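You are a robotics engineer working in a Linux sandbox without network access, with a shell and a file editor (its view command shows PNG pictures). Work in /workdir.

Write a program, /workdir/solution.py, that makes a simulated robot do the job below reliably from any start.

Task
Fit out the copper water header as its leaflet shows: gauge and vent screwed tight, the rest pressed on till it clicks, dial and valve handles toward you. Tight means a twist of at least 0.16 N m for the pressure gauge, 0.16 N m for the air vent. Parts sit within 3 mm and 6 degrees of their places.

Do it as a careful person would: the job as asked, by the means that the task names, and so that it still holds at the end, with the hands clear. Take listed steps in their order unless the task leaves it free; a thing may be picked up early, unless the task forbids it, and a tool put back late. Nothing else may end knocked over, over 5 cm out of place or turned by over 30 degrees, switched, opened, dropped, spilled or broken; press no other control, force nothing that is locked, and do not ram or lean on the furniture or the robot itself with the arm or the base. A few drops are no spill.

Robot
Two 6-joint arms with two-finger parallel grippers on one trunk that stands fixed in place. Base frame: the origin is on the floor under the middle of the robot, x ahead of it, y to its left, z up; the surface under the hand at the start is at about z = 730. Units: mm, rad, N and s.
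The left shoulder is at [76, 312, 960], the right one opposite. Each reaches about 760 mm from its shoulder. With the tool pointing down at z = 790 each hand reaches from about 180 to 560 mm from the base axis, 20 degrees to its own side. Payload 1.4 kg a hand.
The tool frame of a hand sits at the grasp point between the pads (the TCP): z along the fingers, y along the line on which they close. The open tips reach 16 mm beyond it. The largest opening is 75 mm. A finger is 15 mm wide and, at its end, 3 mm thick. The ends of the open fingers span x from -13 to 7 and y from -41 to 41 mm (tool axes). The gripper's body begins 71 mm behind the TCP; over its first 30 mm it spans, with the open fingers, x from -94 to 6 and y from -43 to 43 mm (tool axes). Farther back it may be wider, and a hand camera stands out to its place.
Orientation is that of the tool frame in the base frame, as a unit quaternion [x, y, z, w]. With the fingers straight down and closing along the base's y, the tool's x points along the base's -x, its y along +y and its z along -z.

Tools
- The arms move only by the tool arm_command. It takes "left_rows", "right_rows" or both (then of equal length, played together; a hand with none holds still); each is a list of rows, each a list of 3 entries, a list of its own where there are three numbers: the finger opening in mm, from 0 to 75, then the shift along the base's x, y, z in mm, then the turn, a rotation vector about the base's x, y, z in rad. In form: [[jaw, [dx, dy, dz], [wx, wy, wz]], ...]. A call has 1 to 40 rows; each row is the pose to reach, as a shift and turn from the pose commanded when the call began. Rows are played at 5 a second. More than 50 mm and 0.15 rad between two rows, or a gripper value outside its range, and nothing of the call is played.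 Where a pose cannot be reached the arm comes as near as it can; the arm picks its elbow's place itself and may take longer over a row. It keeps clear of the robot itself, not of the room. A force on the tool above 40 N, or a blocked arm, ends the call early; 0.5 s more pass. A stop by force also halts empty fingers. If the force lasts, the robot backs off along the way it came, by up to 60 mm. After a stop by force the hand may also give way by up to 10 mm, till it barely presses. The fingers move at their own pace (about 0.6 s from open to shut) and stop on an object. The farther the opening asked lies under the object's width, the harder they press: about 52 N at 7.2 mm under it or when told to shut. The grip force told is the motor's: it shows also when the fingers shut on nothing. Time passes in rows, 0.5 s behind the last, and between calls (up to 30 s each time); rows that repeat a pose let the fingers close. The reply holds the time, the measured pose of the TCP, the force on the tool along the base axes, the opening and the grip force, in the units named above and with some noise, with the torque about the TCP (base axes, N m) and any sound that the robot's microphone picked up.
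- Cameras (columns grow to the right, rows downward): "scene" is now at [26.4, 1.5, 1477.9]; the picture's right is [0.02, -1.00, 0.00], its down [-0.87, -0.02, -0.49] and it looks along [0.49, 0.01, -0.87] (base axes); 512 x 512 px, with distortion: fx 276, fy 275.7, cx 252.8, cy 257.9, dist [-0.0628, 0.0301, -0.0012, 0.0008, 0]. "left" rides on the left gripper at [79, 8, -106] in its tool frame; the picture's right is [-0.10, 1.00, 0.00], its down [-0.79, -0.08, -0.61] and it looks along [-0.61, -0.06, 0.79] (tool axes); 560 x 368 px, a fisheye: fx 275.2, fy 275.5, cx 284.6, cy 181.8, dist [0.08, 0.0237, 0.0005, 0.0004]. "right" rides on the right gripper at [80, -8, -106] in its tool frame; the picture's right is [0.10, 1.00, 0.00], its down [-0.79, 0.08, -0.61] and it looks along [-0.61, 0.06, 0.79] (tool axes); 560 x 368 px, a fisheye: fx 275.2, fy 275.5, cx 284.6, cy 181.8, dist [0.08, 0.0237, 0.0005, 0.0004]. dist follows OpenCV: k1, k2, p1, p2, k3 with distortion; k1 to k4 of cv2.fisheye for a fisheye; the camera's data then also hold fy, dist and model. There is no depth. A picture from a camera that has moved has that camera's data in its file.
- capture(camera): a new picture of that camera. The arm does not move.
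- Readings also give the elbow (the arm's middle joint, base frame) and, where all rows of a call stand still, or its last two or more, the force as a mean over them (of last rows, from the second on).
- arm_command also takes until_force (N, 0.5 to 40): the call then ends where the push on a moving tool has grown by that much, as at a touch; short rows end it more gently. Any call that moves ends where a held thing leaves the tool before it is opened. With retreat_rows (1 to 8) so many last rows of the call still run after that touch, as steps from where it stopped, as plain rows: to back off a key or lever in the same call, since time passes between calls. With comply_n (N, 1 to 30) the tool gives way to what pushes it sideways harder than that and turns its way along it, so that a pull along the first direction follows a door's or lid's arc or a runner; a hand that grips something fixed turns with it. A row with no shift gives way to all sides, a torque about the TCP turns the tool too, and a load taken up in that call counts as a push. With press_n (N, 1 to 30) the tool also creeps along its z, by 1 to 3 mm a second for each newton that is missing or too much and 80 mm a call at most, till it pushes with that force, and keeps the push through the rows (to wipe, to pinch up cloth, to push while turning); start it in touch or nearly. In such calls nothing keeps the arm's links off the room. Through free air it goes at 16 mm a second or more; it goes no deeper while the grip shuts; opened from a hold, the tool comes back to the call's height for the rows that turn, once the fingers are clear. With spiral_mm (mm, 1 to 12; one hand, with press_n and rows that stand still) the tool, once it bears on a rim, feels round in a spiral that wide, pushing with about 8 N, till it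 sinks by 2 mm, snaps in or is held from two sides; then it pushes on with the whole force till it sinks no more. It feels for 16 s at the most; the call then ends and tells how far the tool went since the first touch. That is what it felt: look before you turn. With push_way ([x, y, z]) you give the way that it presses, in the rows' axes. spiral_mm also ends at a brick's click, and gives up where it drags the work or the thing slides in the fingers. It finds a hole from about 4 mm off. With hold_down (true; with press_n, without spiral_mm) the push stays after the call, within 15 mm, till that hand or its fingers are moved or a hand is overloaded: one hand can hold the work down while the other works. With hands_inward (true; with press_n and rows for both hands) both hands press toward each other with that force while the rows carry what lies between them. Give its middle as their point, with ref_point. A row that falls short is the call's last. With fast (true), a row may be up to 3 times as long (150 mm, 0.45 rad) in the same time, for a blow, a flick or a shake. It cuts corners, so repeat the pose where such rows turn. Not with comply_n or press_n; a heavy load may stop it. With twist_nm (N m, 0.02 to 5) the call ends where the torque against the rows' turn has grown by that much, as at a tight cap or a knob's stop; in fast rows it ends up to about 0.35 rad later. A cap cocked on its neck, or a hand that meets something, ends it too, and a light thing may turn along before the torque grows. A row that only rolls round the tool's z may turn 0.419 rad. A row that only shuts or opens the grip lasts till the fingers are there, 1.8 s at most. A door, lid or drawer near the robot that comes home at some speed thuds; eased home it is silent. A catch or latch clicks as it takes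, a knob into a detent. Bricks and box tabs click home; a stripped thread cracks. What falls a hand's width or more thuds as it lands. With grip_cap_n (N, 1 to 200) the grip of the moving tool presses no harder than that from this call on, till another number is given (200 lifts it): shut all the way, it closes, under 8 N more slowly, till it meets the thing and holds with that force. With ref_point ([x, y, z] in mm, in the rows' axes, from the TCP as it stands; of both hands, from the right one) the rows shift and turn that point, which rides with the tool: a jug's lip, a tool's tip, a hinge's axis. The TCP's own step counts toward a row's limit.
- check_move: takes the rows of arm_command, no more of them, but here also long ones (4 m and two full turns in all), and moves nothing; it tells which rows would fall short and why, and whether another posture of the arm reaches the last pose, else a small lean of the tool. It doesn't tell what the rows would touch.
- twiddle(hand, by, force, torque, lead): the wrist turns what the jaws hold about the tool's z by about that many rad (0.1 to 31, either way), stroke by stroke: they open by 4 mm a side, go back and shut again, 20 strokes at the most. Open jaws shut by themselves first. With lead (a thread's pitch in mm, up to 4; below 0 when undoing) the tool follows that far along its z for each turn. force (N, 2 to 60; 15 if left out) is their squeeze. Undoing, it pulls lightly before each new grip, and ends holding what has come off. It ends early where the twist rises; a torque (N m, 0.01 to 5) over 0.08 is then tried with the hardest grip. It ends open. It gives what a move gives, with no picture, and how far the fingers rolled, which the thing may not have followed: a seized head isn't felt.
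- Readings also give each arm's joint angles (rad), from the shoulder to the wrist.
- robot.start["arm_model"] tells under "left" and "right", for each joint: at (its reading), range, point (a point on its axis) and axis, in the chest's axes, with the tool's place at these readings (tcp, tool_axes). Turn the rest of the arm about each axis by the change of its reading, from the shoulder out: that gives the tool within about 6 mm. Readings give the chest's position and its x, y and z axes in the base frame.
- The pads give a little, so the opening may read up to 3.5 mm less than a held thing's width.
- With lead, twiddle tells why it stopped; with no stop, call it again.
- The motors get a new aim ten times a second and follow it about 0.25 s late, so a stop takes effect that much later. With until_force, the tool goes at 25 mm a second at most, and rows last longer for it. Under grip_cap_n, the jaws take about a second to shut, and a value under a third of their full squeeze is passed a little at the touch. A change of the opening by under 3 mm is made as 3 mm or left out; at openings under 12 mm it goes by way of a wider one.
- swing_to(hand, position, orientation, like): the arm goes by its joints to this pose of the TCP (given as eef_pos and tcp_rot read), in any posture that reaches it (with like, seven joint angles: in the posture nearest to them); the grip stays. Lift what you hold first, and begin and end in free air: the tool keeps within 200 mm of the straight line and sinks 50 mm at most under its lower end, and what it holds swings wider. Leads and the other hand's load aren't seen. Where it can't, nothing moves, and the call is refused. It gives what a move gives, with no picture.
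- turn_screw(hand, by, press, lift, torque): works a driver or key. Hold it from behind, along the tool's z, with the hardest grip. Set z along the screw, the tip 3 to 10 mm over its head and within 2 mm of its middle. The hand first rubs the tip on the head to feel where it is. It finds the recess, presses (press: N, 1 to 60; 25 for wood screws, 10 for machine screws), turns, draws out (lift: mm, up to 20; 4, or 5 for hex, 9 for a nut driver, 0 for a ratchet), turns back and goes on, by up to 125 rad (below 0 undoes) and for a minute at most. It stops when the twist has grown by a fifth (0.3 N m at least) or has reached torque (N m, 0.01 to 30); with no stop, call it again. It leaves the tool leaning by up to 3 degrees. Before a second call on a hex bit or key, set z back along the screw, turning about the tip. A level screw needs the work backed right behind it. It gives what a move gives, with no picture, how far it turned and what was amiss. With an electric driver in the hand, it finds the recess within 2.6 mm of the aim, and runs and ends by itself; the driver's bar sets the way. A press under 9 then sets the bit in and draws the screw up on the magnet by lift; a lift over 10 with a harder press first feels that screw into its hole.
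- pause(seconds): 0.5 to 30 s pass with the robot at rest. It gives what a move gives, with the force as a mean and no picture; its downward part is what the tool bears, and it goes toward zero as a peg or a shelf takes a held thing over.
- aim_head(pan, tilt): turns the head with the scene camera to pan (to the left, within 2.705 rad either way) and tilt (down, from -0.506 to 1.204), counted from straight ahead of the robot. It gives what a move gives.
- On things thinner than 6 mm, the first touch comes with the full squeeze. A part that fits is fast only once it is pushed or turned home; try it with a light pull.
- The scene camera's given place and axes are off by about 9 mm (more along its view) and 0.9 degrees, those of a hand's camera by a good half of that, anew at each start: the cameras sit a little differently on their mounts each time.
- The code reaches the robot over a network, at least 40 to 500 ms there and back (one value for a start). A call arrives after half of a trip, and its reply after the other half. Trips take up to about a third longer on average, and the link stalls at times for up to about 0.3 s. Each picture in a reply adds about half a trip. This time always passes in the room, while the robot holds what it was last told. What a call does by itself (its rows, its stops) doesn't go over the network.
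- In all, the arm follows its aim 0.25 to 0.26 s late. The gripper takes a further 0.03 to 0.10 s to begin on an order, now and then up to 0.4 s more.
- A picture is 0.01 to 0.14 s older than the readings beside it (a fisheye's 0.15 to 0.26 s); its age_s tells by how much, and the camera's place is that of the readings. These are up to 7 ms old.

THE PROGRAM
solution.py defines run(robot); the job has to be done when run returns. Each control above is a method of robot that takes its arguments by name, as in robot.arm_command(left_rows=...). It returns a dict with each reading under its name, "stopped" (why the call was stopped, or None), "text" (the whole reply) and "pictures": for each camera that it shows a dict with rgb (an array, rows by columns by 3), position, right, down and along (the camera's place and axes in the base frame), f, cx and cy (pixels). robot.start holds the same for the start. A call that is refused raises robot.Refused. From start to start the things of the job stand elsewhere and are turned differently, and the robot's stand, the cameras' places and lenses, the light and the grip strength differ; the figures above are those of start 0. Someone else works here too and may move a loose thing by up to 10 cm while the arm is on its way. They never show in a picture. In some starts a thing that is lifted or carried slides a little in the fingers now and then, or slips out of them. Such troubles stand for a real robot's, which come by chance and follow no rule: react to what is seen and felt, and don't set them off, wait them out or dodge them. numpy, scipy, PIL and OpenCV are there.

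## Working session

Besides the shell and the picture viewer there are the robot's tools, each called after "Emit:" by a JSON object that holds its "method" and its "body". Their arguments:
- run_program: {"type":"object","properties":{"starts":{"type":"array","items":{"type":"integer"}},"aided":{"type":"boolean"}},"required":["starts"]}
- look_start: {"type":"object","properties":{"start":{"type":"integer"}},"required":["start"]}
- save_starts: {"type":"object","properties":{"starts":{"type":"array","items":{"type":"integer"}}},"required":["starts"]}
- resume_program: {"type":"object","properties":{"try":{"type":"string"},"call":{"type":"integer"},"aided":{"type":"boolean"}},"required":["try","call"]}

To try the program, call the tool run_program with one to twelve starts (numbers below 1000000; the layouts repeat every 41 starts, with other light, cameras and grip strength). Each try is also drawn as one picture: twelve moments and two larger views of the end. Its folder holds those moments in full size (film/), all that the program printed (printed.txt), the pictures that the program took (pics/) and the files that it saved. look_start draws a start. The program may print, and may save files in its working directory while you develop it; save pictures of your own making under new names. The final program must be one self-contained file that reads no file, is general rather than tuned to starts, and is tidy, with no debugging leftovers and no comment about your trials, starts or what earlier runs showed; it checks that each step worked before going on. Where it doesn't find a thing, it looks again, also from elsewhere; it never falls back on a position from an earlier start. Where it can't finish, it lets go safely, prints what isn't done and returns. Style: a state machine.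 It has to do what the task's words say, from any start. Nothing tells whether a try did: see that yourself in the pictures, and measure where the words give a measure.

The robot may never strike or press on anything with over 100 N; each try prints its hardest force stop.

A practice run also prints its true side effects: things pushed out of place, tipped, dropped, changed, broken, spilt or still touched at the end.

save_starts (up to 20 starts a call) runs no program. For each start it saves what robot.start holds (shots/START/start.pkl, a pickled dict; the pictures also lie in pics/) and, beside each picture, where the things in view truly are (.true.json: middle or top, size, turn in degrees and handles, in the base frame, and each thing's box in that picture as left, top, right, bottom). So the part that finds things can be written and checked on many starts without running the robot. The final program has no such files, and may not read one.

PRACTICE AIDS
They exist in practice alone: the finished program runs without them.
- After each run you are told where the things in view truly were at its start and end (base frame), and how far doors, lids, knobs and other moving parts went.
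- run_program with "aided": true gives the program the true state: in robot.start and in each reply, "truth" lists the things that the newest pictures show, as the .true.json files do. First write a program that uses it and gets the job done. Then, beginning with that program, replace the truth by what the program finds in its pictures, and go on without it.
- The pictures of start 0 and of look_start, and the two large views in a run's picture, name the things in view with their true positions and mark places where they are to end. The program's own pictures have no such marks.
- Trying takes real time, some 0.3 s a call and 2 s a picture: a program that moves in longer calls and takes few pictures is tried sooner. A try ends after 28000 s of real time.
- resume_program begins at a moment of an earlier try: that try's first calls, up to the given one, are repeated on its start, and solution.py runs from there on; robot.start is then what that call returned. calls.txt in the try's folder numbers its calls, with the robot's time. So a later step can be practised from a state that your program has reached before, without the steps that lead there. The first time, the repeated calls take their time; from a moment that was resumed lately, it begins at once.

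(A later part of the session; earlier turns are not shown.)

```bash
cd /workdir; cat src/a_geom.py src/b_shapes.py src/c_things.py src/d_camera.py
```

```text
import base64
import zlib
from functools import lru_cache

import cv2
import numpy as np
from scipy.linalg import block_diag
from scipy.spatial import ConvexHull
from scipy.spatial.transform import Rotation

# --------------------------------------------------------------------------
# Poses are 4 x 4 matrices; lengths are in mm and angles in rad.
# --------------------------------------------------------------------------

EX, EY, EZ = np.eye(3)
DEG = np.pi / 180


def unit(v):
    return v / (np.linalg.norm(v, axis=-1, keepdims=True) + 1e-12)


def wrap(angle):
    return (angle + np.pi) % (2 * np.pi) - np.pi


def angle_between(a, b):
    return np.arccos(np.clip((unit(a) * unit(b)).sum(-1), -1, 1))


def turn(rotvec):
    rotvec = np.asarray(rotvec, float)
    return Rotation.from_rotvec(rotvec.reshape(-1, 3)).as_matrix().reshape(rotvec.shape + (3,))


def rotvec_of(R):
    return Rotation.from_matrix(R[..., :3, :3].reshape(-1, 3, 3)).as_rotvec().reshape(R.shape[:-2] + (3,))


def pose(p=(0, 0, 0), R=np.eye(3)):
    p, R = np.asarray(p, float), np.asarray(R, float)
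    T = np.zeros(np.broadcast_shapes(p.shape[:-1], R.shape[:-2]) + (4, 4))
    T[..., :3, :3], T[..., :3, 3], T[..., 3, 3] = R, p, 1
    return T


def spin(axis, angle):
    angle, K = np.asarray(angle, float)[..., None, None], np.cross(np.eye(3), axis)
    return pose(R=np.eye(3) + np.sin(angle) * K + (1 - np.cos(angle)) * (K @ K))


def inv(T):
    Rt = np.swapaxes(T[..., :3, :3], -1, -2)
    return pose(-(Rt @ T[..., :3, 3:])[..., 0], Rt)


def apply(T, points):
    """Points (n, 3) moved by one pose, or by each of many poses."""
    points = np.asarray(points, float)
    if points.ndim == 1:
        return T[..., :3, :3] @ points + T[..., :3, 3]
    return points @ np.swapaxes(T[..., :3, :3], -1, -2) + T[..., None, :3, 3]


def nudge(shift, rotvec, centre):
    """The motion that turns about centre and then shifts."""
    R = turn(rotvec)
    return pose(np.asarray(shift) + centre - R @ centre, R)


def spread_of(shift, turn_, axes=np.eye(3)):
    """The covariance of a [shift, turn] with these standard deviations along the axes."""
    return block_diag(*(axes[:3, :3] @ np.diag(np.broadcast_to(a, 3) ** 2) @ axes[:3, :3].T for a in (shift, turn_)))


def difference(T, origin, centre):
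    """The [shift, turn] that nudge needs to bring origin to T."""
    motion = T @ inv(origin)
    return np.concatenate([apply(motion, centre) - centre, rotvec_of(motion)], -1)


def raised(T, height):
    return pose([0, 0, height]) @ T


def frame_along(z, x_hint=EX):
    """A rotation whose z axis is z and whose x axis is near x_hint."""
    z = unit(np.asarray(z, float))
    y = np.cross(z, x_hint)
    y = unit(y if np.linalg.norm(y) > 1e-6 else np.cross(z, EY))
    return np.stack([np.cross(y, z), y, z], 1)


def heading(v):
    return np.arctan2(v[..., 1], v[..., 0])


def grid(*axes):
    """Every combination of the given values, as one flat array for each axis."""
    return [a.ravel() for a in np.meshgrid(*axes, indexing="ij")]
# --------------------------------------------------------------------------
# Shapes: every thing is a union of cones and convex blocks, each of one material.
# --------------------------------------------------------------------------

OTHER, WOOD, PAPER, ROBOT, COPPER, BRASS, BLACK, RED, BLUE, WHITE, ORANGE, DIAL, BORE = range(13)
MATERIALS = 13


class Cone:
    """A cut cone from z0 to z1 of its frame; its ends may show a disc of another material."""

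    def __init__(self, z0, z1, r0, r1, material, frame=np.eye(4), ends=(None, None)):
        self.frame = frame @ pose([0, 0, z0])
        self.back = inv(self.frame)
        self.h, self.r0, self.r1, self.material, self.ends = z1 - z0, r0, r1, material, ends
        self.centre = apply(self.frame, [0, 0, self.h / 2])
        self.radius = np.hypot(self.h / 2, max(r0, r1))

    def cast(self, eye, rays):
        e, d = apply(self.back, eye), rays @ self.frame[:3, :3]
        k = (self.r1 - self.r0) / self.h
        re = self.r0 + k * e[2]
        a = d[:, 0] ** 2 + d[:, 1] ** 2 - (k * d[:, 2]) ** 2
        b = e[0] * d[:, 0] + e[1] * d[:, 1] - re * k * d[:, 2]
        disc = b * b - a * (e[0] ** 2 + e[1] ** 2 - re * re)
        t = (-b - np.sqrt(np.maximum(disc, 0))) / np.where(np.abs(a) < 1e-9, 1e-9, a)
        z = e[2] + t * d[:, 2]
        depth = np.where((disc > 0) & (t > 0) & (z >= 0) & (z <= self.h), t, np.inf)
        material = np.full(len(rays), self.material)
        if not 0 <= e[2] <= self.h:
            z, r, end = (0, self.r0, self.ends[0]) if e[2] < 0 else (self.h, self.r1, self.ends[1])
            t = (z - e[2]) / np.where(np.abs(d[:, 2]) < 1e-9, 1e-9, d[:, 2])
            rho = np.hypot(e[0] + t * d[:, 0], e[1] + t * d[:, 1])
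            hit = (t > 0) & (rho <= r)
            depth[hit] = t[hit]
            if end:
                material[hit & (rho < end[0])] = end[1]
        return depth, material

    def outline(self, eye, step):
        """Points on the rims and flanks as seen from eye, with their tangents."""
        e, points, tangents = apply(self.back, eye), [], []
        rims = [(0, self.r0), (self.h, self.r1)]
        rims += [(z, end[0]) for z, end in zip((0, self.h), self.ends) if end]
        for z, r in rims:
            a = np.linspace(0, 2 * np.pi, max(8, int(2 * np.pi * r / step)), endpoint=False)
            points.append(np.stack([r * np.cos(a), r * np.sin(a), 0 * a + z], 1))
            tangents.append(np.stack([-np.sin(a), np.cos(a), 0 * a], 1))
        k = (self.r1 - self.r0) / self.h
        c = (self.r0 + k * e[2]) / (np.hypot(e[0], e[1]) + 1e-9)
        if abs(c) < 1:
            n = max(1, int(self.h / step))
            z = (np.arange(n) + 0.5) * self.h / n
            for a in heading(e) + np.arccos(c) * np.array([1, -1]):
                r = self.r0 + k * z
                points.append(np.stack([r * np.cos(a), r * np.sin(a), z], 1))
                tangents.append(np.tile(unit(np.array([k * np.cos(a), k * np.sin(a), 1])), (n, 1)))
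        return apply(self.frame, np.vstack(points)), np.vstack(tangents) @ self.frame[:3, :3].T

    def distance(self, points):
        p = points @ self.back[:3, :3].T.astype(points.dtype) + self.back[:3, 3].astype(points.dtype)
        a = np.hypot(p[..., 0], p[..., 1]) - max(self.r0, self.r1)
        b = np.abs(p[..., 2] - self.h / 2) - self.h / 2
        return np.hypot(np.maximum(a, 0), np.maximum(b, 0)) + np.minimum(np.maximum(a, b), 0)

    def surface(self, step):
        """Points all over the surface, with their normals and materials."""
        points, normals, materials = [], [], []
        n = max(1, round(self.h / step))
        rings = [(z, self.r0 + (self.r1 - self.r0) * z / self.h, 0, None) for z in (np.arange(n) + 0.5) * self.h / n]
        for z, r, side, end in ((0, self.r0, -1, self.ends[0]), (self.h, self.r1, 1, self.ends[1])):
            rings += [(z, rho, side, end) for rho in np.arange(r - step / 3, 0, -step)]
        for z, r, side, end in rings:
            a = np.linspace(0, 2 * np.pi, max(3, round(2 * np.pi * r / step)), endpoint=False) + z
            out = np.stack([np.cos(a), np.sin(a), 0 * a], 1)
            points.append(out * r + z * EZ)
            normals.append(0 * out + side * EZ if side else out)
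            materials += [end[1] if end and r < end[0] else self.material] * len(a)
        return apply(self.frame, np.vstack(points)), np.vstack(normals) @ self.frame[:3, :3].T, np.array(materials)


class Block:
    """The convex hull of some corners."""

    def __init__(self, corners, material):
        self.corners, self.material = np.asarray(corners, float), material
        hull = ConvexHull(self.corners)
        self.faces = self.corners[hull.simplices], hull.equations[:, :3]
        self.planes = np.unique(hull.equations.round(6), axis=0)
        self.edges = [[self.corners[v] for v in face if v in hull.simplices[j]]
                      for i, face in enumerate(hull.simplices) for j in hull.neighbors[i]
                      if j > i and hull.equations[i, :3] @ hull.equations[j, :3] < 0.9999]
        self.centre = (self.corners.min(0) + self.corners.max(0)) / 2
        self.radius = np.linalg.norm(self.corners - self.centre, axis=1).max()

    def cast(self, eye, rays):
        slope = rays @ self.planes[:, :3].T
        t = -(self.planes[:, :3] @ eye + self.planes[:, 3]) / np.where(np.abs(slope) < 1e-9, 1e-9, slope)
        near = np.where(slope <= -1e-9, t, -np.inf).max(1)
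        far = np.where(slope > -1e-9, t, np.inf).min(1)
        return np.where((near < far) & (near > 0), near, np.inf), np.full(len(rays), self.material)

    def outline(self, eye, step):
        points, tangents = [], []
        for a, b in self.edges:
            n = max(1, int(np.linalg.norm(b - a) / step))
            points.append(a + (b - a) * ((np.arange(n) + 0.5) / n)[:, None])
            tangents.append(np.tile(unit(b - a), (n, 1)))
        return np.vstack(points), np.vstack(tangents)

    def distance(self, points):
        planes = self.planes.astype(points.dtype)
        return (points @ planes[:, :3].T + planes[:, 3]).max(-1)

    def surface(self, step):
        points, normals, rng = [], [], np.random.default_rng(0)
        for (a, b, c), normal in zip(*self.faces):
            n = max(1, round(np.linalg.norm(np.cross(b - a, c - a)) / 2 / step ** 2))
            points.append(rng.dirichlet([1, 1, 1], n) @ np.array([a, b, c]))
            normals.append(np.tile(normal, (n, 1)))
        points = np.vstack(points)
        return points, np.vstack(normals), np.full(len(points), self.material)


def box(x, y, z, material):
    return Block(np.stack(grid(x, y, z), 1), material)


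def rounded_box(x, y, z, r, material):
    """A box whose edges are cut back by r."""
    inner = [(lo + r, hi - r) for lo, hi in (x, y, z)]
    return Block(np.vstack([np.stack(grid(*inner[:i], side, *inner[i + 1:]), 1)
                            for i, side in enumerate((x, y, z))]), material)


def hexagon(z0, z1, flats, material):
    a, z = grid(np.arange(6) * 60 * DEG, (z0, z1))
    r = flats / np.sqrt(3)
    return Block(np.stack([r * np.cos(a), r * np.sin(a), z], 1), material)


class Shape:
    """A rigid union of cones and blocks."""

    def __init__(self, solids):
        self.solids = solids
        self.centres = np.array([s.centre for s in solids])
        self.radii = np.array([s.radius for s in solids])
        self.centre = (self.centres.min(0) + self.centres.max(0)) / 2
        self.radius = (np.linalg.norm(self.centres - self.centre, axis=1) + self.radii).max()
        self._surfaces = {}

    def distance(self, points):
        return np.min([s.distance(points) for s in self.solids], 0)

    def surface(self, step):
        """Points on the outside, about step apart, with their normals and materials."""
        if step not in self._surfaces:
            p, n, m = (np.concatenate(a) for a in zip(*(s.surface(step) for s in self.solids)))
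            outside = self.distance(p + 1.5 * n) > 0
            self._surfaces[step] = p[outside], n[outside], m[outside]
        return self._surfaces[step]

    def outline(self, eye, step):
        return tuple(np.vstack(a) for a in zip(*(s.outline(eye, step) for s in self.solids)))


class Thing:
    """A shape at a pose, with the covariance of that pose about the shape's centre."""

    def __init__(self, shape, T, spread=None):
        self.shape, self.pose, self.spread = shape, T, spread

    @property
    def centre(self):
        return apply(self.pose, self.shape.centre)


def cast(scene, eye, rays):
    """Depth, material and index of the first of the scene's things that each ray meets."""
    depth = np.full(len(rays), np.inf)
    material, index = np.full(len(rays), -1), np.full(len(rays), -1)

    def pointing_at(centre, radius, e, d):
        reach = (centre - e) @ (centre - e) - radius ** 2
        return np.flatnonzero(d @ (centre - e) > np.sqrt(reach)) if reach > 0 else np.arange(len(d))

    for i, thing in enumerate(scene):
        some = pointing_at(thing.centre, thing.shape.radius, eye, rays)
        if not len(some):
            continue
        e, d = apply(inv(thing.pose), eye), rays[some] @ thing.pose[:3, :3]
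        for solid in thing.shape.solids:
            few = pointing_at(solid.centre, solid.radius, e, d)
            if len(few):
                t, m = solid.cast(e, d[few])
                nearer = t < depth[some[few]]
                at = some[few[nearer]]
                depth[at], material[at], index[at] = t[nearer], m[nearer], i
    return depth, material, index
# --------------------------------------------------------------------------
# The kit.  A part's frame sits at its lower end, z along it, x toward its handle or dial.
# The header's frame sits on the bench under its middle, y toward the gauge's end.
# --------------------------------------------------------------------------

BENCH_Z = 730.0
STUB_TOP, SOCKET_TOP = 81.0, 65.0


def collet(material):
    return [Cone(0, 1, 12.9, 12.9, material, ends=((8.2, BORE), None)), Cone(1, 5.5, 13, 13, BLACK)]


def threaded_foot():
    return [Cone(0, 11, 5.6, 5.6, BRASS), hexagon(11, 23, 18, BRASS)]


def valve_shape(colour):
    return Shape(collet(colour) + [
        Cone(5.5, 22, 12.9, 12.9, colour), Cone(22, 42, 12.6, 12.6, BRASS),
        Cone(42, 64, 12.9, 12.9, colour, ends=(None, (8.2, BORE))),
        Cone(12, 18.5, 3, 3, BRASS, pose([0, 0, 32], frame_along(EX, EZ))),
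        rounded_box((18, 23), (-4, 4), (16, 48), 1.3, colour)])


def pipe_shape(colour):
    return Shape([Cone(0, 90, 7.7, 7.7, colour, ends=((5.7, BORE), (5.7, BORE)))])


def cap_shape():
    return Shape(collet(BRASS) + [Cone(5.5, 26.8, 12.9, 12.9, BRASS), Cone(26.8, 30, 12.9, 10, BRASS)])


def vent_shape():
    return Shape(threaded_foot() + [Cone(23, 26, 13, 15.8, BRASS), Cone(26, 60, 15.8, 15.8, BRASS),
                                    Cone(60, 63, 15.8, 13, BRASS), Cone(63, 72, 4.6, 4.6, RED)])


def gauge_shape():
    case = pose([0, 0, 51], frame_along(EX, EZ))
    return Shape(threaded_foot() + [
        Cone(23, 29, 5, 5, BRASS), Cone(-11, -9.5, 22.3, 23.8, BLACK, case), Cone(-9.5, 9.5, 23.8, 23.8, BLACK, case),
        Cone(9.5, 11, 23.8, 22.5, BLACK, case, (None, (21.9, DIAL)))])


def header_shape():
    solids = [Cone(-213, 213, 14.1, 14.1, COPPER, pose([0, 0, 33.1], frame_along(EY)))]
    for y in range(-125, 126, 50):
        at = pose([0, y, 0])
        solids += [Cone(38, 53, 10.4, 10.4, COPPER, at), Cone(53, 55, 10.4, 8.4, COPPER, at),
                   Cone(55, STUB_TOP - 1, 7.7, 7.7, COPPER, at), Cone(STUB_TOP - 1, STUB_TOP, 7.7, 6.7, COPPER, at)]
    for side in (1, -1):
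        solids += [Cone(38, SOCKET_TOP, 11.9, 11.9, BRASS, pose([0, 190 * side, 0]), (None, (6.5, BORE))),
                   rounded_box((-20, 20), (158 * side - 7.2, 158 * side + 7.2), (12, 49.7), 1.5, BLACK)]
    return Shape(solids)


HEADER = header_shape()
TIMBER = Shape([box((-30, 30), (-225, 225), (0, 14), WOOD), box((-125, 84), (265, 305), (0, 28), WOOD),
                box((-125, 84), (-305, -265), (0, 28), WOOD)])
LEAFLET = Shape([Block([[x + d, y, z] for x, z in ((0, 3), (143, 263)) for y in (-210, 210) for d in (0, 1)], PAPER)])
OTHER_KIT = Shape([box((-118, -92), (392, 418), (0, 15), OTHER), box((-48, -22), (392, 418), (0, 15), OTHER),
                   box((50, 100), (386, 409), (0, 31), OTHER), box((-165, 140), (460, 820), (0, 62), OTHER),
                   Block([[x, y, z] for x, z in ((195, 0), (338, 265), (390, 0)) for y in (370, 795)], OTHER)])
BENCH_LOW, BENCH_HIGH = np.array([-222.0, -350.0]), np.array([480.0, 868.0])
PLATE = Shape([box((-100, 156), (-436, 436), (790, 860), ROBOT)])
# --------------------------------------------------------------------------
# Cameras
# --------------------------------------------------------------------------

class Lens:
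    """Maps between pixels and directions in the camera's frame (x right, y down, z ahead)."""

    def __init__(self, picture):
        self.focal = np.array([picture["f"], picture["fy"]], np.float32)
        self.middle = np.array([picture["cx"], picture["cy"]], np.float32)
        self.dist, self.fisheye = [float(k) for k in picture["dist"]], picture["model"] == "fisheye"
        self.size = np.array(picture["rgb"].shape[1::-1])

    def _bend(self, x, y):
        k, r2 = self.dist, x * x + y * y
        if self.fisheye:
            gain = 1 + r2 * (k[0] + r2 * (k[1] + r2 * (k[2] + r2 * k[3])))
            return np.stack([x * gain, y * gain], -1)
        gain = 1 + r2 * (k[0] + r2 * (k[1] + r2 * k[4]))
        return np.stack([x * gain + 2 * k[2] * x * y + k[3] * (r2 + 2 * x * x),
                         y * gain + 2 * k[3] * x * y + k[2] * (r2 + 2 * y * y)], -1)

    def pixels(self, points):
        x, y, z = points[..., 0], points[..., 1], points[..., 2]
        if self.fisheye:
            r = np.hypot(x, y) + 1e-9
            scale = np.arctan2(r, z) / r
        else:
            scale = 1 / np.maximum(z, 0.3 * np.hypot(x, y) + 1e-6)
        return self._bend(x * scale, y * scale) * self.focal + self.middle

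    def rays(self, pixels):
        goal = (np.asarray(pixels, float) - self.middle) / self.focal
        p = goal.copy()
        for _ in range(8):
            p += 0.85 * (goal - self._bend(p[..., 0], p[..., 1]))
        if self.fisheye:
            a = np.linalg.norm(p, axis=-1, keepdims=True) + 1e-9
            return np.concatenate([p * np.sin(a) / a, np.cos(a)], -1)
        return unit(np.concatenate([p, np.ones_like(p[..., :1])], -1))

    def inside(self, pixels, margin=0):
        return ((pixels >= margin) & (pixels <= self.size - 1 - margin)).all(-1)


def stated_pose(picture):
    axes = np.array([picture["right"], picture["down"], picture["along"]], float).T
    return pose(picture["position"], Rotation.from_matrix(axes).as_matrix())
```

View /workdir/v/a.png

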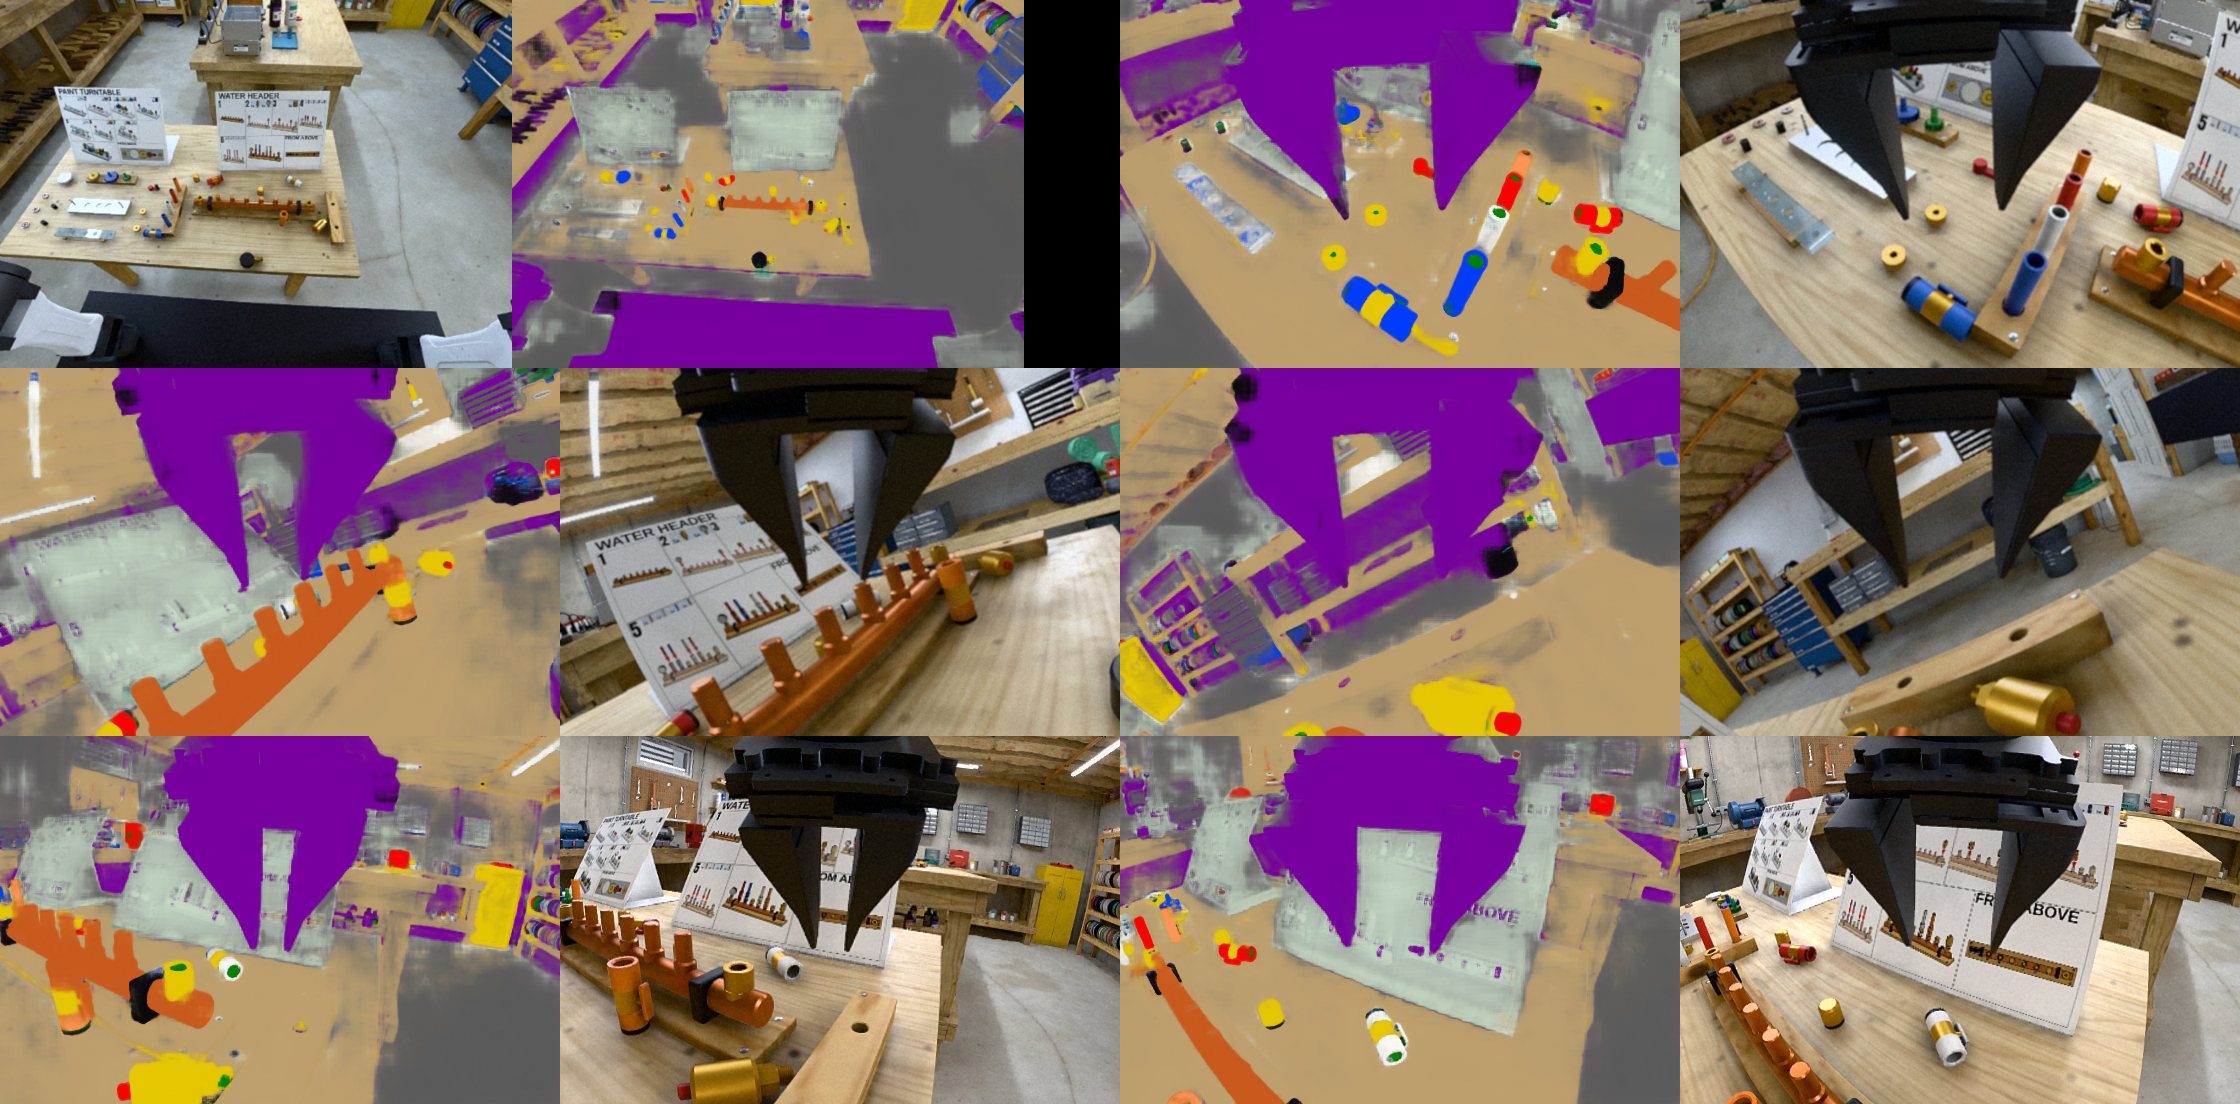

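```bash
cd /workdir; cat src/e_classifier.py src/f_fitting.py src/g_kinematics.py
```

```text
# --------------------------------------------------------------------------
# A small U-Net tells each pixel's material.  Its weights stand at the end of this file.
# --------------------------------------------------------------------------

# Each layer's window (2 halves the picture), its inputs and its outputs.
LAYERS = [(3, 3, 12), (2, 12, 24), (3, 24, 24), (2, 24, 32), (3, 32, 32), (2, 32, 32), (3, 32, 32), (3, 32, 32),
          (3, 32, 24), (3, 24, 12), (3, 12, 16), (1, 16, MATERIALS)]


@lru_cache(None)
def network():
    data, layers = zlib.decompress(base64.b85decode("".join(WEIGHTS.split()))), []
    for window, inputs, outputs in LAYERS:
        scale, bias = np.frombuffer(data, np.float32, 2 * outputs).reshape(2, outputs)
        steps = np.frombuffer(data, np.int8, window * window * inputs * outputs, 8 * outputs)
        layers.append((steps.reshape(window, window, inputs, outputs) * scale, bias))
        data = data[8 * outputs + len(steps):]
    return layers


def features(rgb):
    r, g, b = np.moveaxis(np.log(rgb.astype(np.float32) + 10), -1, 0)
    return np.stack([(r + g + b) / 2 - 7, 3 * (r - g) - 0.5, 2 * (g - b) - 0.5], -1)


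def material_shares(rgb):
    """For each pixel, the share (0 to 255) that each material has in it."""
    layers = iter(network())

    def layer(x, floor=0.0):
        weights, bias = next(layers)
        n, (h, w) = len(weights), x.shape[:2]
        x, stride = np.pad(x, ((n // 3,), (n // 3,), (0,))), 2 if n == 2 else 1
        taps = (x[i:i + h:stride, j:j + w:stride] @ weights[i, j] for i in range(n) for j in range(n))
        return np.maximum(sum(taps) + bias, floor)

    def doubled(x):
        return x.repeat(2, 0).repeat(2, 1)

    h, w = rgb.shape[:2]
    full = layer(features(np.pad(rgb, ((8, 8 + -h % 8), (8, 8 + -w % 8), (0, 0)), "edge")))
    half = layer(layer(full))
    quarter = layer(layer(half))
    x = layer(layer(layer(quarter)))
    for skipped in (quarter, half, full):
        x = layer(doubled(x) + skipped)
    x = layer(x, -np.inf)[8:8 + h, 8:8 + w]
    x = np.exp(x - x.max(-1, keepdims=True))
    return (255 * x / x.sum(-1, keepdims=True) + 0.5).astype(np.uint8)
# --------------------------------------------------------------------------
# Fitting shapes to pictures
# --------------------------------------------------------------------------

def lookup(maps, pixels, channels):
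    """Bilinear values, from 0 to 1, of 8-bit maps (rows, columns, channels) at pixels."""
    h, w = maps.shape[:2]
    u, v = np.clip(pixels[..., 0], 0, w - 1.001), np.clip(pixels[..., 1], 0, h - 1.001)
    i, j = v.astype(int), u.astype(int)
    a, b = v - i, u - j
    return ((1 - a) * ((1 - b) * maps[i, j, channels] + b * maps[i, j + 1, channels])
            + a * ((1 - b) * maps[i + 1, j, channels] + b * maps[i + 1, j + 1, channels])) / 255


class View:
    """A picture: each pixel's share of each material, and the pose of the camera that took it.

    Riders are things that move with the camera, posed in its frame; it turns about its pivot when refined."""

    ACROSS = np.array([-2.5, -1.5, -0.4, 0.4, 1.5, 2.5])

    def __init__(self, picture, T, spread=None, pivot=(0, 0, 0)):
        self.lens, self.shares = Lens(picture), material_shares(picture["rgb"])
        self.pose, self.spread, self.pivot, self.riders = T, spread, pivot, []
        self.expect(None)

    @property
    def eye(self):
        return self.pose[:3, 3]

    @property
    def centre(self):
        return apply(self.pose, self.pivot)

    def pixels(self, points):
        return self.lens.pixels((points - self.eye) @ self.pose[:3, :3])

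    def rays(self, pixels):
        return self.lens.rays(pixels) @ self.pose[:3, :3].T

    def on_level(self, pixels, z):
        rays = self.rays(pixels)
        return self.eye + rays * ((z - self.eye[2]) / np.minimum(rays[..., 2:], -1e-3))

    def cast(self, scene, rays):
        return cast(list(scene) + [Thing(r.shape, self.pose @ r.pose) for r in self.riders], self.eye, rays)

    def expect(self, scene):
        """From now on, what this scene (or nothing) hides or explains gets no vote."""
        self._votes, self._bar = {}, (255 - self.shares[..., ROBOT]) // 5 * 2
        self._depth = np.full(self._bar.shape, 1e4, np.float16)
        if scene is not None:
            depth, material = (a.repeat(2, 0).repeat(2, 1) for a in self.render(scene, 2)[1:3])
            (h, w), kit = self._bar.shape, np.where(material > ROBOT, material, ROBOT)[..., None]
            known = np.take_along_axis(self.shares, kit[:h, :w], 2)[..., 0] * (material[:h, :w] > ROBOT)
            self._bar, self._depth = np.maximum(self._bar, known), np.minimum(depth[:h, :w] + 8, self._depth)

    def votes(self, points, materials, blur):
        """How much the picture speaks for (+) or against (-) these materials at points in the camera's frame."""
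        far = np.sqrt(np.einsum("...i,...i->...", points, points))
        blur = int(np.clip(np.rint(2 * np.log2(blur * self.lens.focal[0] / far.ravel()[::7].mean())), -2, 7))
        if blur not in self._votes:
            votes = cv2.GaussianBlur(self.shares.astype(np.int16) - self._bar[..., None], (0, 0), 2 ** (blur / 2))
            self._votes[blur] = (votes >> 1).astype(np.int8)
        pixels = self.lens.pixels(points)
        u, v = (np.clip(pixels[..., i] + 0.5, 0, self.lens.size[i] - 1).astype(int) for i in (0, 1))
        seen = (np.abs(u - pixels[..., 0]) + np.abs(v - pixels[..., 1]) < 1.5) & (far < self._depth[v, u])
        return self._votes[blur][v, u, materials] * (seen / np.float32(127)), seen, far

    def match(self, shape, poses, step, blur):
        """For many poses of a shape, the votes summed over the area (mm2) that it would show."""
        points, normals, materials = shape.surface(step)
        sums = []
        for T in np.array_split(inv(self.pose) @ poses, len(poses) * len(points) // 60000 + 1):
            R = np.swapaxes(T[:, :3, :3], 1, 2).astype(np.float32)
            p, n = points.astype(np.float32) @ R + T[:, None, :3, 3].astype(np.float32), normals.astype(np.float32) @ R
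            votes, _, far = self.votes(p, materials, blur)
            sums.append((votes * np.maximum(-np.einsum("ijk,ijk->ij", p, n), 0) / far).sum(1))
        return np.concatenate(sums) * step ** 2

    def render(self, scene, stride=1, window=None):
        """Pixels, and the depth, material and index of what the scene shows there."""
        low, high = window if window is not None else ((0, 0), self.lens.size)
        pixels = np.stack(np.meshgrid(np.arange(low[0], high[0], stride), np.arange(low[1], high[1], stride)), -1)
        seen = self.cast(scene, self.rays(pixels.reshape(-1, 2)))
        return (pixels, *(a.reshape(pixels.shape[:2]) for a in seen))

    def agreement(self, scene, thing):
        """The share of a thing's visible pixels that show its material, and the area (mm2) that they cover."""
        px = self.pixels(apply(thing.pose, thing.shape.surface(6)[0]))
        low, high = np.maximum(px.min(0) - 4, 0).astype(int), np.minimum(px.max(0) + 5, self.lens.size).astype(int)
        if (high <= low).any():
            return 0.0, 0.0
        stride = 1 + int((high - low).max() / 100)
        pixels, depth, material, index = self.render(scene, stride, (low, high))
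        own = index == scene.index(thing)
        shares = self.shares[pixels[own][:, 1], pixels[own][:, 0]] / 255
        free = 1 - shares[:, ROBOT]
        area = (free * (depth[own] * stride / self.lens.focal[0]) ** 2).sum()
        return shares[np.arange(len(shares)), material[own]].sum() / (free.sum() + 1e-6), area

    def contour(self, scene, things):
        """Where the things' materials should change: points, owners, pixels, normals and the materials across."""
        points, tangents, owners = [], [], []
        for i, thing in enumerate(things):
            eye = apply(inv(thing.pose), self.eye)
            pixel = np.linalg.norm(thing.shape.centres - eye, axis=1).mean() / self.lens.focal[0]
            p, t = thing.shape.outline(eye, (2 + thing.shape.radius / 150) * pixel)
            points.append(apply(thing.pose, p))
            tangents.append(t @ thing.pose[:3, :3].T)
            owners.append(np.full(len(p), i))
        points, tangents, owners = map(np.concatenate, (points, tangents, owners))
        k = np.flatnonzero(self.lens.inside(self.pixels(points), 4))
        k = k[self.cast(scene, unit(points[k] - self.eye))[0] > np.linalg.norm(points[k] - self.eye, axis=1) - 1.5]
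        pixels = self.pixels(points[k])
        normals = unit(self.pixels(points[k] + 0.2 * tangents[k]) - pixels)[:, ::-1] * [1, -1]
        across = pixels[:, None] + normals[:, None] * self.ACROSS[:, None]
        labels = self.cast(scene, self.rays(across.reshape(-1, 2)))[1].reshape(len(k), len(self.ACROSS))
        keep = labels[:, 2] != labels[:, 3]
        return points[k[keep]], owners[k[keep]], pixels[keep], normals[keep], labels[keep]

    def edges(self, pixels, normals, labels, reach):
        """How far along their normals the picture has the contour points' edges, and how surely."""
        steps = np.arange(-reach - 2.5, reach + 3)
        line = pixels[:, None] + normals[:, None] * steps[:, None]
        own = np.where(labels[:, 2] >= 0, labels[:, 2], labels[:, 3])
        free = 1 - lookup(self.shares, line, ROBOT) * (own != ROBOT)[:, None]

        def share(label):
            value = lookup(self.shares, line, np.where(label >= 0, label, own)[:, None])
            return np.where(label[:, None] >= 0, value, np.clip(free - value, 0, 1))

        profile = [share(labels[:, k]) for k in range(6)]
        shifts = np.arange(-reach, reach + 1)
        both = [sum(profile[k][:, k:k + len(shifts)] for k in half) / 3 for half in ((0, 1, 2), (3, 4, 5))]
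        score = both[0] * both[1] * self.lens.inside(line[:, 2:2 + len(shifts)], 2)
        best = np.argmax(score * np.exp(-0.5 * (shifts / (1.2 * reach)) ** 2), 1)
        rows = np.arange(len(pixels))
        near = rows[:, None], best[:, None] + np.arange(1, 5)
        before, after = profile[2][near], profile[3][near]
        thick = (labels[:, 1] == labels[:, 2]) & (labels[:, 3] == labels[:, 4])
        ramp = before / (before + after + 1e-6)
        offset = shifts[best] + np.where(thick, ramp.sum(1) - 2, ramp[:, 1:3].sum(1) - 1)
        return offset, np.clip(2 * score[rows, best] - 0.5, 0, 1) * np.where(thick, 1, 0.4)


def refine(views, scene, free, reaches=(5, 3, 2, 2), expected=None):
    """Moves the free things and views till the contours lie on the pictures' edges; gives their new spreads.

    Each is drawn toward its expected pose (the present one, if left out) as its spread says."""
    expected = expected or [f.pose for f in free]
    prior = block_diag(*(np.linalg.inv(f.spread) for f in free))
    for reach in reaches:
        rows, offsets, weights = [], [], []
        for view in views:
            things = [t for t in scene if t in free or (view in free and t.spread is not None)]
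            points, owners, pixels, normals, labels = view.contour(scene, things)
            offset, sure = view.edges(pixels, normals, labels, reach)
            slope = np.stack([((view.pixels(points + 0.1 * e) - pixels) * normals).sum(1) / 0.1 for e in np.eye(3)], 1)
            J = np.zeros((len(points), len(free), 6))
            for i, f in enumerate(free):
                if f is view or f in things:
                    sign = -1 if f is view else (owners == things.index(f))[:, None]
                    J[:, i] = sign * np.hstack([slope, np.cross(points - f.centre, slope)])
            rows.append(J.reshape(len(points), len(prior)))
            offsets.append(offset)
            weights.append(sure)
        J, r, w = map(np.concatenate, (rows, offsets, weights))
        off = np.concatenate([difference(f.pose, T, apply(T @ inv(f.pose), f.centre)) for f, T in zip(free, expected)])
        step = np.zeros(len(prior))
        for scale in (reach, reach / 2, max(reach / 4, 0.7), max(reach / 6, 0.5)):
            weighted = J.T * (0.5 * w / (1 + ((r - J @ step) / scale) ** 2) ** 2)
            information = weighted @ J + prior
            step = np.linalg.solve(information, weighted @ r - prior @ off)
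        for f, move in zip(free, step.reshape(-1, 6)):
            f.pose = nudge(move[:3], move[3:], f.centre) @ f.pose
    spread = np.linalg.inv(information)
    return [spread[i:i + 6, i:i + 6] for i in range(0, len(prior), 6)]


def search(score, T, centre, spread, count=160, rounds=5, pull=0.0):
    """Cross-entropy search round the pose T: the pose with the best score(poses, round), and that score."""
    rng, root = np.random.default_rng(0), np.linalg.cholesky(spread)
    best = mean = np.zeros(6)
    shape = np.eye(6)
    for k in range(rounds):
        tries = np.vstack([best, mean, mean + rng.normal(size=(count, 6)) @ shape.T])
        moves = tries @ root.T
        poses = nudge(moves[:, :3], moves[:, 3:], centre) @ T
        values = score(poses, k) - pull * (tries ** 2).sum(1)
        elite = tries[np.argsort(-values)[:max(8, count // 10)]]
        best, mean = elite[0], elite.mean(0)
        shape = np.linalg.cholesky(0.7 * np.cov(elite.T) + 0.3 * shape @ shape.T)
    return poses[values.argmax()], values.max()
# --------------------------------------------------------------------------
# The arms: kinematics, their bulk, and paths that keep it clear of the room.
# --------------------------------------------------------------------------

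SIGN = {"left": 1, "right": -1}
JOINT_LOW = np.array([-2.583, -1.536, 0.035, -1.536, 0.035, -2.059])
JOINT_HIGH = np.array([3.019, 2.059, 3.054, 1.536, 3.107, 2.059])
UPPER_ARM, FOREARM, FOREARM_KINK = 264.0, np.hypot(245, 60), np.arctan2(60, 245)
WRIST_LINK, HAND_LENGTH, HAND_OFFSET = 74.0, 166.3, 44.0
OPEN = 75.0


def shoulder(side):
    return np.array([60.0, 300.0 * SIGN[side], 960.0])


def links(side, q, stand=np.eye(4)):
    """Frames of the six links and of the tool; q may hold many postures."""
    s, q = SIGN[side], np.asarray(q, float)
    base = stand @ pose(shoulder(side)) @ spin(EZ, -s * q[..., 0])
    upper = base @ pose([20, 0, 0]) @ spin(EY, q[..., 1])
    fore = upper @ pose([0, 0, UPPER_ARM]) @ spin(EY, q[..., 2] - np.pi / 2)
    wrist = fore @ pose([245, 0, 60]) @ spin(EY, q[..., 3])
    swivel = wrist @ pose([WRIST_LINK, 0, 0]) @ spin(EZ, s * (q[..., 4] - np.pi / 2))
    roll = swivel @ spin(EX, -s * q[..., 5])
    tool = roll @ pose([HAND_LENGTH, 0, -HAND_OFFSET], np.array([-EZ, EY, EX]).T)
    return base, upper, fore, wrist, swivel, roll, tool


def forward(side, q):
    return links(side, q)[-1]


def inverse(side, T, offsets=0):
    """Postures for tool poses, and the room (rad) that each leaves to the nearest limit."""
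    s = SIGN[side]
    x, y, z = T[..., :3, 0], T[..., :3, 1], T[..., :3, 2]
    w = T[..., :3, 3] - HAND_LENGTH * z - HAND_OFFSET * x - shoulder(side)
    azimuth = heading(w)
    cos, sin = np.cos(azimuth), np.sin(azimuth)
    pitch = np.arctan2(-z[..., 2], z[..., 0] * cos + z[..., 1] * sin)
    pitch = np.where(pitch < -2, pitch + 2 * np.pi, pitch)
    swivel = np.arcsin(np.clip(z[..., 1] * cos - z[..., 0] * sin, -1, 1))
    out = np.hypot(w[..., 0], w[..., 1]) - 20 - WRIST_LINK * np.cos(pitch)
    up = w[..., 2] + WRIST_LINK * np.sin(pitch)
    span = np.hypot(out, up)
    bend = np.arccos(np.clip((span ** 2 - UPPER_ARM ** 2 - FOREARM ** 2) / (2 * UPPER_ARM * FOREARM), -1, 1))
    lean = np.arctan2(out, up) - np.arctan2(FOREARM * np.sin(bend), UPPER_ARM + FOREARM * np.cos(bend))
    top = np.stack([np.sin(pitch) * cos, np.sin(pitch) * sin, np.cos(pitch)], -1)
    roll = np.arctan2((top * y).sum(-1), -(top * x).sum(-1))
    elbow = bend + FOREARM_KINK
    q = np.stack([-s * azimuth, lean, elbow, pitch - lean - elbow + np.pi / 2, np.pi / 2 + s * swivel, -s * roll], -1)
    q = q - offsets
    room = np.minimum(q - JOINT_LOW, JOINT_HIGH - q).min(-1)
    room = np.minimum(room, (UPPER_ARM + FOREARM - span) / 150)
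    return q, np.minimum(room, 1.25 - np.abs(swivel))


def tool_axes(azimuth, tilt, roll=0.0):
    """The fingers lean by tilt from straight down toward azimuth; with no roll the camera is underneath."""
    down = pose(R=np.diag([-1.0, 1, -1]))
    return spin(EZ, azimuth) @ spin(EY, -np.asarray(tilt)) @ down @ spin(EZ, roll)


class Arm:
    """An arm's true geometry, learnt from its camera: a Kalman filter over what the readings leave out.

    The errors are the shoulder's shift and turn, lasting joint offsets, and the joints' play."""

    LASTING = np.concatenate([[12, 12, 3], np.array([0.4, 0.6, 1.2, 0.5, 1.0, 1.2, 1.5, 1.3, 3.0]) * DEG])
    PLAY = np.array([0.16, 0.12, 0.2, 0.25, 0.2, 0.2]) * DEG

    def __init__(self, side):
        self.side = side
        self.error, self.spread = np.zeros(18), np.diag(np.concatenate([self.LASTING, self.PLAY]) ** 2)

    def _base(self, error):
        return nudge(error[:3], error[3:6], shoulder(self.side))

    def frames(self, q, error=None):
        error = self.error if error is None else error
        return links(self.side, q + error[6:12] + error[12:], self._base(error))

    def tool(self, q):
        return self.frames(q)[-1]

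    def solve(self, T):
        """The joint readings at which the tool truly has these poses, and their room to the limits."""
        return inverse(self.side, inv(self._base(self.error)) @ T, self.error[6:12] + self.error[12:])

    def moved(self, way):
        """The play is partly forgotten when the joints have gone so far."""
        keep = np.concatenate([np.ones(12), np.full(6, 0.8 * np.exp(-way / 0.4))])
        self.error = self.error * keep
        self.spread = self.spread * np.outer(keep, keep)
        self.spread[12:, 12:] += np.diag(self.PLAY ** 2 * (1 - keep[12:] ** 2))

    def slope(self, q):
        """How the tool shifts and turns with each error."""
        T = self.tool(q)
        return np.stack([difference(self.frames(q, self.error + 1e-4 * e)[-1], T, T[:3, 3]) / 1e-4
                         for e in np.eye(18)], 1)

    def doubt(self, q):
        J = self.slope(q)
        return J @ self.spread @ J.T

    def learn(self, q, seen, spread):
        """Take in that the tool is at seen, with this spread; no picture is trusted beyond its own flaws."""
        J, T = self.slope(q), self.tool(q)
        doubt = J @ self.spread @ J.T
        news = np.linalg.inv(spread) - np.linalg.inv(doubt)
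        news = news @ np.linalg.inv(np.eye(6) + spread_of(0.5, 0.2 * DEG) @ news)
        gain = self.spread @ J.T @ np.linalg.inv(doubt)
        self.error = self.error + gain @ difference(seen, T, T[:3, 3])
        self.spread = self.spread - gain @ (doubt - np.linalg.inv(np.linalg.inv(doubt) + news)) @ gain.T


# A finger, level by level along the tool's z: its thickness, and how far back it reaches along x.
FINGER_Z = np.array([-59.2, -47.2, -39.2, -31.2, -21.2, -12.2, 2.8, 8.8, 12.8, 14.8])
FINGER_THICK = np.array([24.2, 22.7, 19.1, 15.8, 11.5, 7.7, 4.8, 3.7, 3.0, 2.4])
FINGER_BACK = np.array([-62.0, -51.6, -43.5, -35.8, -30.5, -24.6, -14.9, -9.5, -5.9, -3.9])
FINGER_FRONT, FINGER_TIP = 7.3, 15.5


@lru_cache(8)
def finger_shape(opening):
    """Both fingers, in the tool's frame."""
    levels = [[[FINGER_FRONT, 0, z], [FINGER_FRONT, thick, z], [back, 0, z], [back, thick / 2, z]]
              for z, thick, back in zip(FINGER_Z, FINGER_THICK, FINGER_BACK)]
    return Shape([Block((np.array(a + b) + [0, opening / 2, 0]) * [1, s, 1], ROBOT)
                  for a, b in zip(levels, levels[1:]) for s in (1, -1)])


@lru_cache(32)
def hand_balls(opening):
    """Balls (x, y, z in the tool's frame, and radius) that cover the hand."""
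    balls = []
    for z, r in ((14, 1.4), (9, 1.9), (3, 2.4), (-5, 3), (-14, 4), (-25, 4), (-37, 5), (-52, 7)):
        back, thick = (np.interp(z, FINGER_Z, a) for a in (FINGER_BACK, FINGER_THICK))
        for share in np.linspace(0, 1, 2 + int((-back) / 18)):
            x, outer = back + r + share * (FINGER_FRONT - back - 2 * r), max(thick * (1 + share) / 2 - r, r)
            balls += [[x, s * (opening / 2 + outer), z, r] for s in (1, -1)]
    balls += [[x, s * (opening / 2 + 12), -64, 13] for x in (-84, -64, -44, -24, -5) for s in (1, -1)]
    balls += [[x, y, -80, 20] for x in (-78, -56, -34, -12) for y in (-26, 0, 26)]
    balls += [[-44, 0, z, 34] for z in (-110, -140, -175)]
    balls += [[x, 0, -124, 12] for x in (0, 20, 40, 60)] + [[85, y, -116, 20] for y in (-8, 8)]
    return np.array(balls, float)


LINK_BALLS = {1: np.array([[0, 0, z, 52] for z in (130, 200, 264)], float),
              2: np.array([[x, 0, 55, 48] for x in (0, 60, 120, 180, 245)], float),
              3: np.array([[35, 0, 0, 42], [66, 0, 50, 46], [66, 0, 72, 46]], float)}


def body_gap(side, q, opening):
    """The least gap between the hand and the robot's own mounting plate, arm bases and upper arm."""
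    frames, balls = links(side, q), hand_balls(round(opening))[::-1]
    balls = balls[(balls[:, 3] > 10) | (balls[:, 3] < 2)]
    p, r = apply(frames[-1], balls[:, :3]), balls[:, 3]
    plate = np.hypot(np.maximum(np.maximum(p[..., 0] - 156, np.abs(p[..., 1]) - 436), 0),
                     np.maximum(np.abs(p[..., 2] - 825) - 35, 0))
    bases = np.hypot(np.maximum(np.hypot(p[..., 0] - 60, np.abs(p[..., 1]) - 300) - 60, 0),
                     np.maximum(p[..., 2] - 1000, 0))
    p = apply(inv(frames[1]), p)
    upper = np.linalg.norm(p - EZ * np.clip(p[..., 2:], 0, UPPER_ARM), axis=-1) - 50
    return (np.minimum(np.minimum(plate, bases), upper) - r).min(-1)


class Room:
    """What an arm has to keep clear of: the bench, the robot itself and some things."""

    REACH = 30.0

    def __init__(self, things, bench=None):
        self.solids, self.bench = [], bench
        for thing in things:
            for solid in thing.shape.solids:
                points = solid.corners if isinstance(solid, Block) else solid.outline(EX * 1e4, 6)[0]
                points = apply(thing.pose, points)
                self.solids.append((solid, inv(thing.pose).astype(np.float32), points.min(0), points.max(0)))

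    def gaps(self, centres, radii):
        """The free space between balls and the things, up to REACH."""
        points = centres.reshape(-1, 3).astype(np.float32)
        r = np.broadcast_to(radii, centres.shape[:-1]).ravel().astype(np.float32)
        gap = np.full(len(r), self.REACH, np.float32)
        x, y, z = np.ascontiguousarray(points.T)
        bottom, wide = z - r - self.REACH, r + self.REACH
        for solid, back, low, high in self.solids:
            near = np.flatnonzero(bottom < high[2])
            for c, lo, hi in ((y, low[1], high[1]), (x, low[0], high[0])):
                near = near[np.abs(c[near] - np.float32((lo + hi) / 2)) < np.float32((hi - lo) / 2) + wide[near]]
            if len(near):
                gap[near] = np.minimum(gap[near], solid.distance(apply(back, points[near])) - r[near])
        return gap.reshape(centres.shape[:-1])

    def clearance(self, arm, q, opening, load=np.empty((0, 4))):
        """The least gap between the room and the arm in postures q; load: balls that the hand carries.

        Bulky parts are known less well and count as nearer; the fingertips may come close to the bench."""
        frames = arm.frames(q)
        balls = [(frames[-1], np.vstack([hand_balls(round(opening)), load]))]
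        balls += [(frames[i], b) for i, b in LINK_BALLS.items()]
        centres = np.concatenate([apply(T, b[:, :3]) for T, b in balls], -2)
        radii = np.concatenate([b[:, 3] for _, b in balls])
        above = centres[..., 2] - BENCH_Z - radii + np.where(radii < 2.5, 4, 0)
        gap = (np.minimum(self.gaps(centres, radii), above) - np.where(radii > 10, 3, 0)).min(-1)
        if len(load):
            gap = np.minimum(gap, self.inset(frames[-1][..., :3, 3]) + 15)
        return np.minimum(gap, body_gap(arm.side, q, opening))

    def inset(self, points):
        """How far inside the bench's edges the points lie."""
        p = apply(inv(self.bench), points)[..., :2]
        return np.minimum(p - BENCH_LOW, BENCH_HIGH - p).min(-1)


def between(side, q0, q1, spacing):
    """Postures from q0 (left out) to q1 such that the hand goes about spacing mm from one to the next."""
    T = forward(side, np.linspace(q0, q1, 9))
    way = np.linalg.norm(np.diff(T[:, :3, 3], axis=0), axis=1).max()
    swing = np.linalg.norm(rotvec_of(inv(T[:-1]) @ T[1:]), axis=1).max()
    return np.linspace(q0, q1, 2 + int(8 * max(way, 310 * swing) / spacing))[1:]


def plan_path(arm, room, q0, q1, opening, load=np.empty((0, 4)), margin=18.0):
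    """Postures to pass from q0 to q1, or None.  Near its ends the path may be as tight as they are."""
    ends = np.array([q0, q1])
    tight, places = room.clearance(arm, ends, opening, load), arm.tool(ends)

    def free(a, b):
        qs = between(arm.side, a, b, 18)
        T = arm.tool(qs)[:, None]
        away = np.linalg.norm(T[..., :3, 3] - places[:, :3, 3], axis=-1)
        away = away + 60 * np.linalg.norm(rotvec_of(inv(places) @ T), axis=-1)
        need = np.minimum((tight - 2 + 0.15 * away).min(1), margin)
        return (room.clearance(arm, qs, opening, load) >= need).all()

    if free(q0, q1):
        return [q1]
    rng = np.random.default_rng(1)
    lifted = [arm.solve(raised(places, up) @ pose([0, 0, -back]))
              for up, back in ((50, 0), (0, 60), (60, 50), (120, 0), (100, 100), (0, 140), (180, 60))]
    near = np.vstack([q[ok > 0.02] for q, ok in lifted])
    share = rng.random((500, 1))
    wide = q0 * share + q1 * (1 - share) + rng.normal(size=(500, 6)) * [0.25, 0.35, 0.35, 0.35, 0.25, 0.3]
    wide[:, 1] -= 0.25
    back, ok = arm.solve(arm.tool(wide))
    vias = np.vstack([near, wide[(ok > 0.04) & (np.abs(back - wide).max(1) < 0.01)]])
    vias = vias[room.clearance(arm, vias, opening, load) > margin]
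    weight = np.array([2.0, 2.0, 1.6, 1.0, 0.8, 0.6])

    def length(a, b):
        return np.linalg.norm((a - b) * weight, axis=-1)

    starts, goals = [], []
    for via in vias[np.argsort(length(vias, q0) + length(vias, q1))][:90]:
        leaves, arrives = free(q0, via), free(via, q1)
        if leaves and arrives:
            return [via, q1]
        pairs = [(via, b) for b in goals[:4]] if leaves else [(a, via) for a in starts[:4]] if arrives else []
        for a, b in pairs:
            if free(a, b):
                return [a, b, q1]
        starts += [via] * bool(leaves)
        goals += [via] * bool(arrives)
    return None
```

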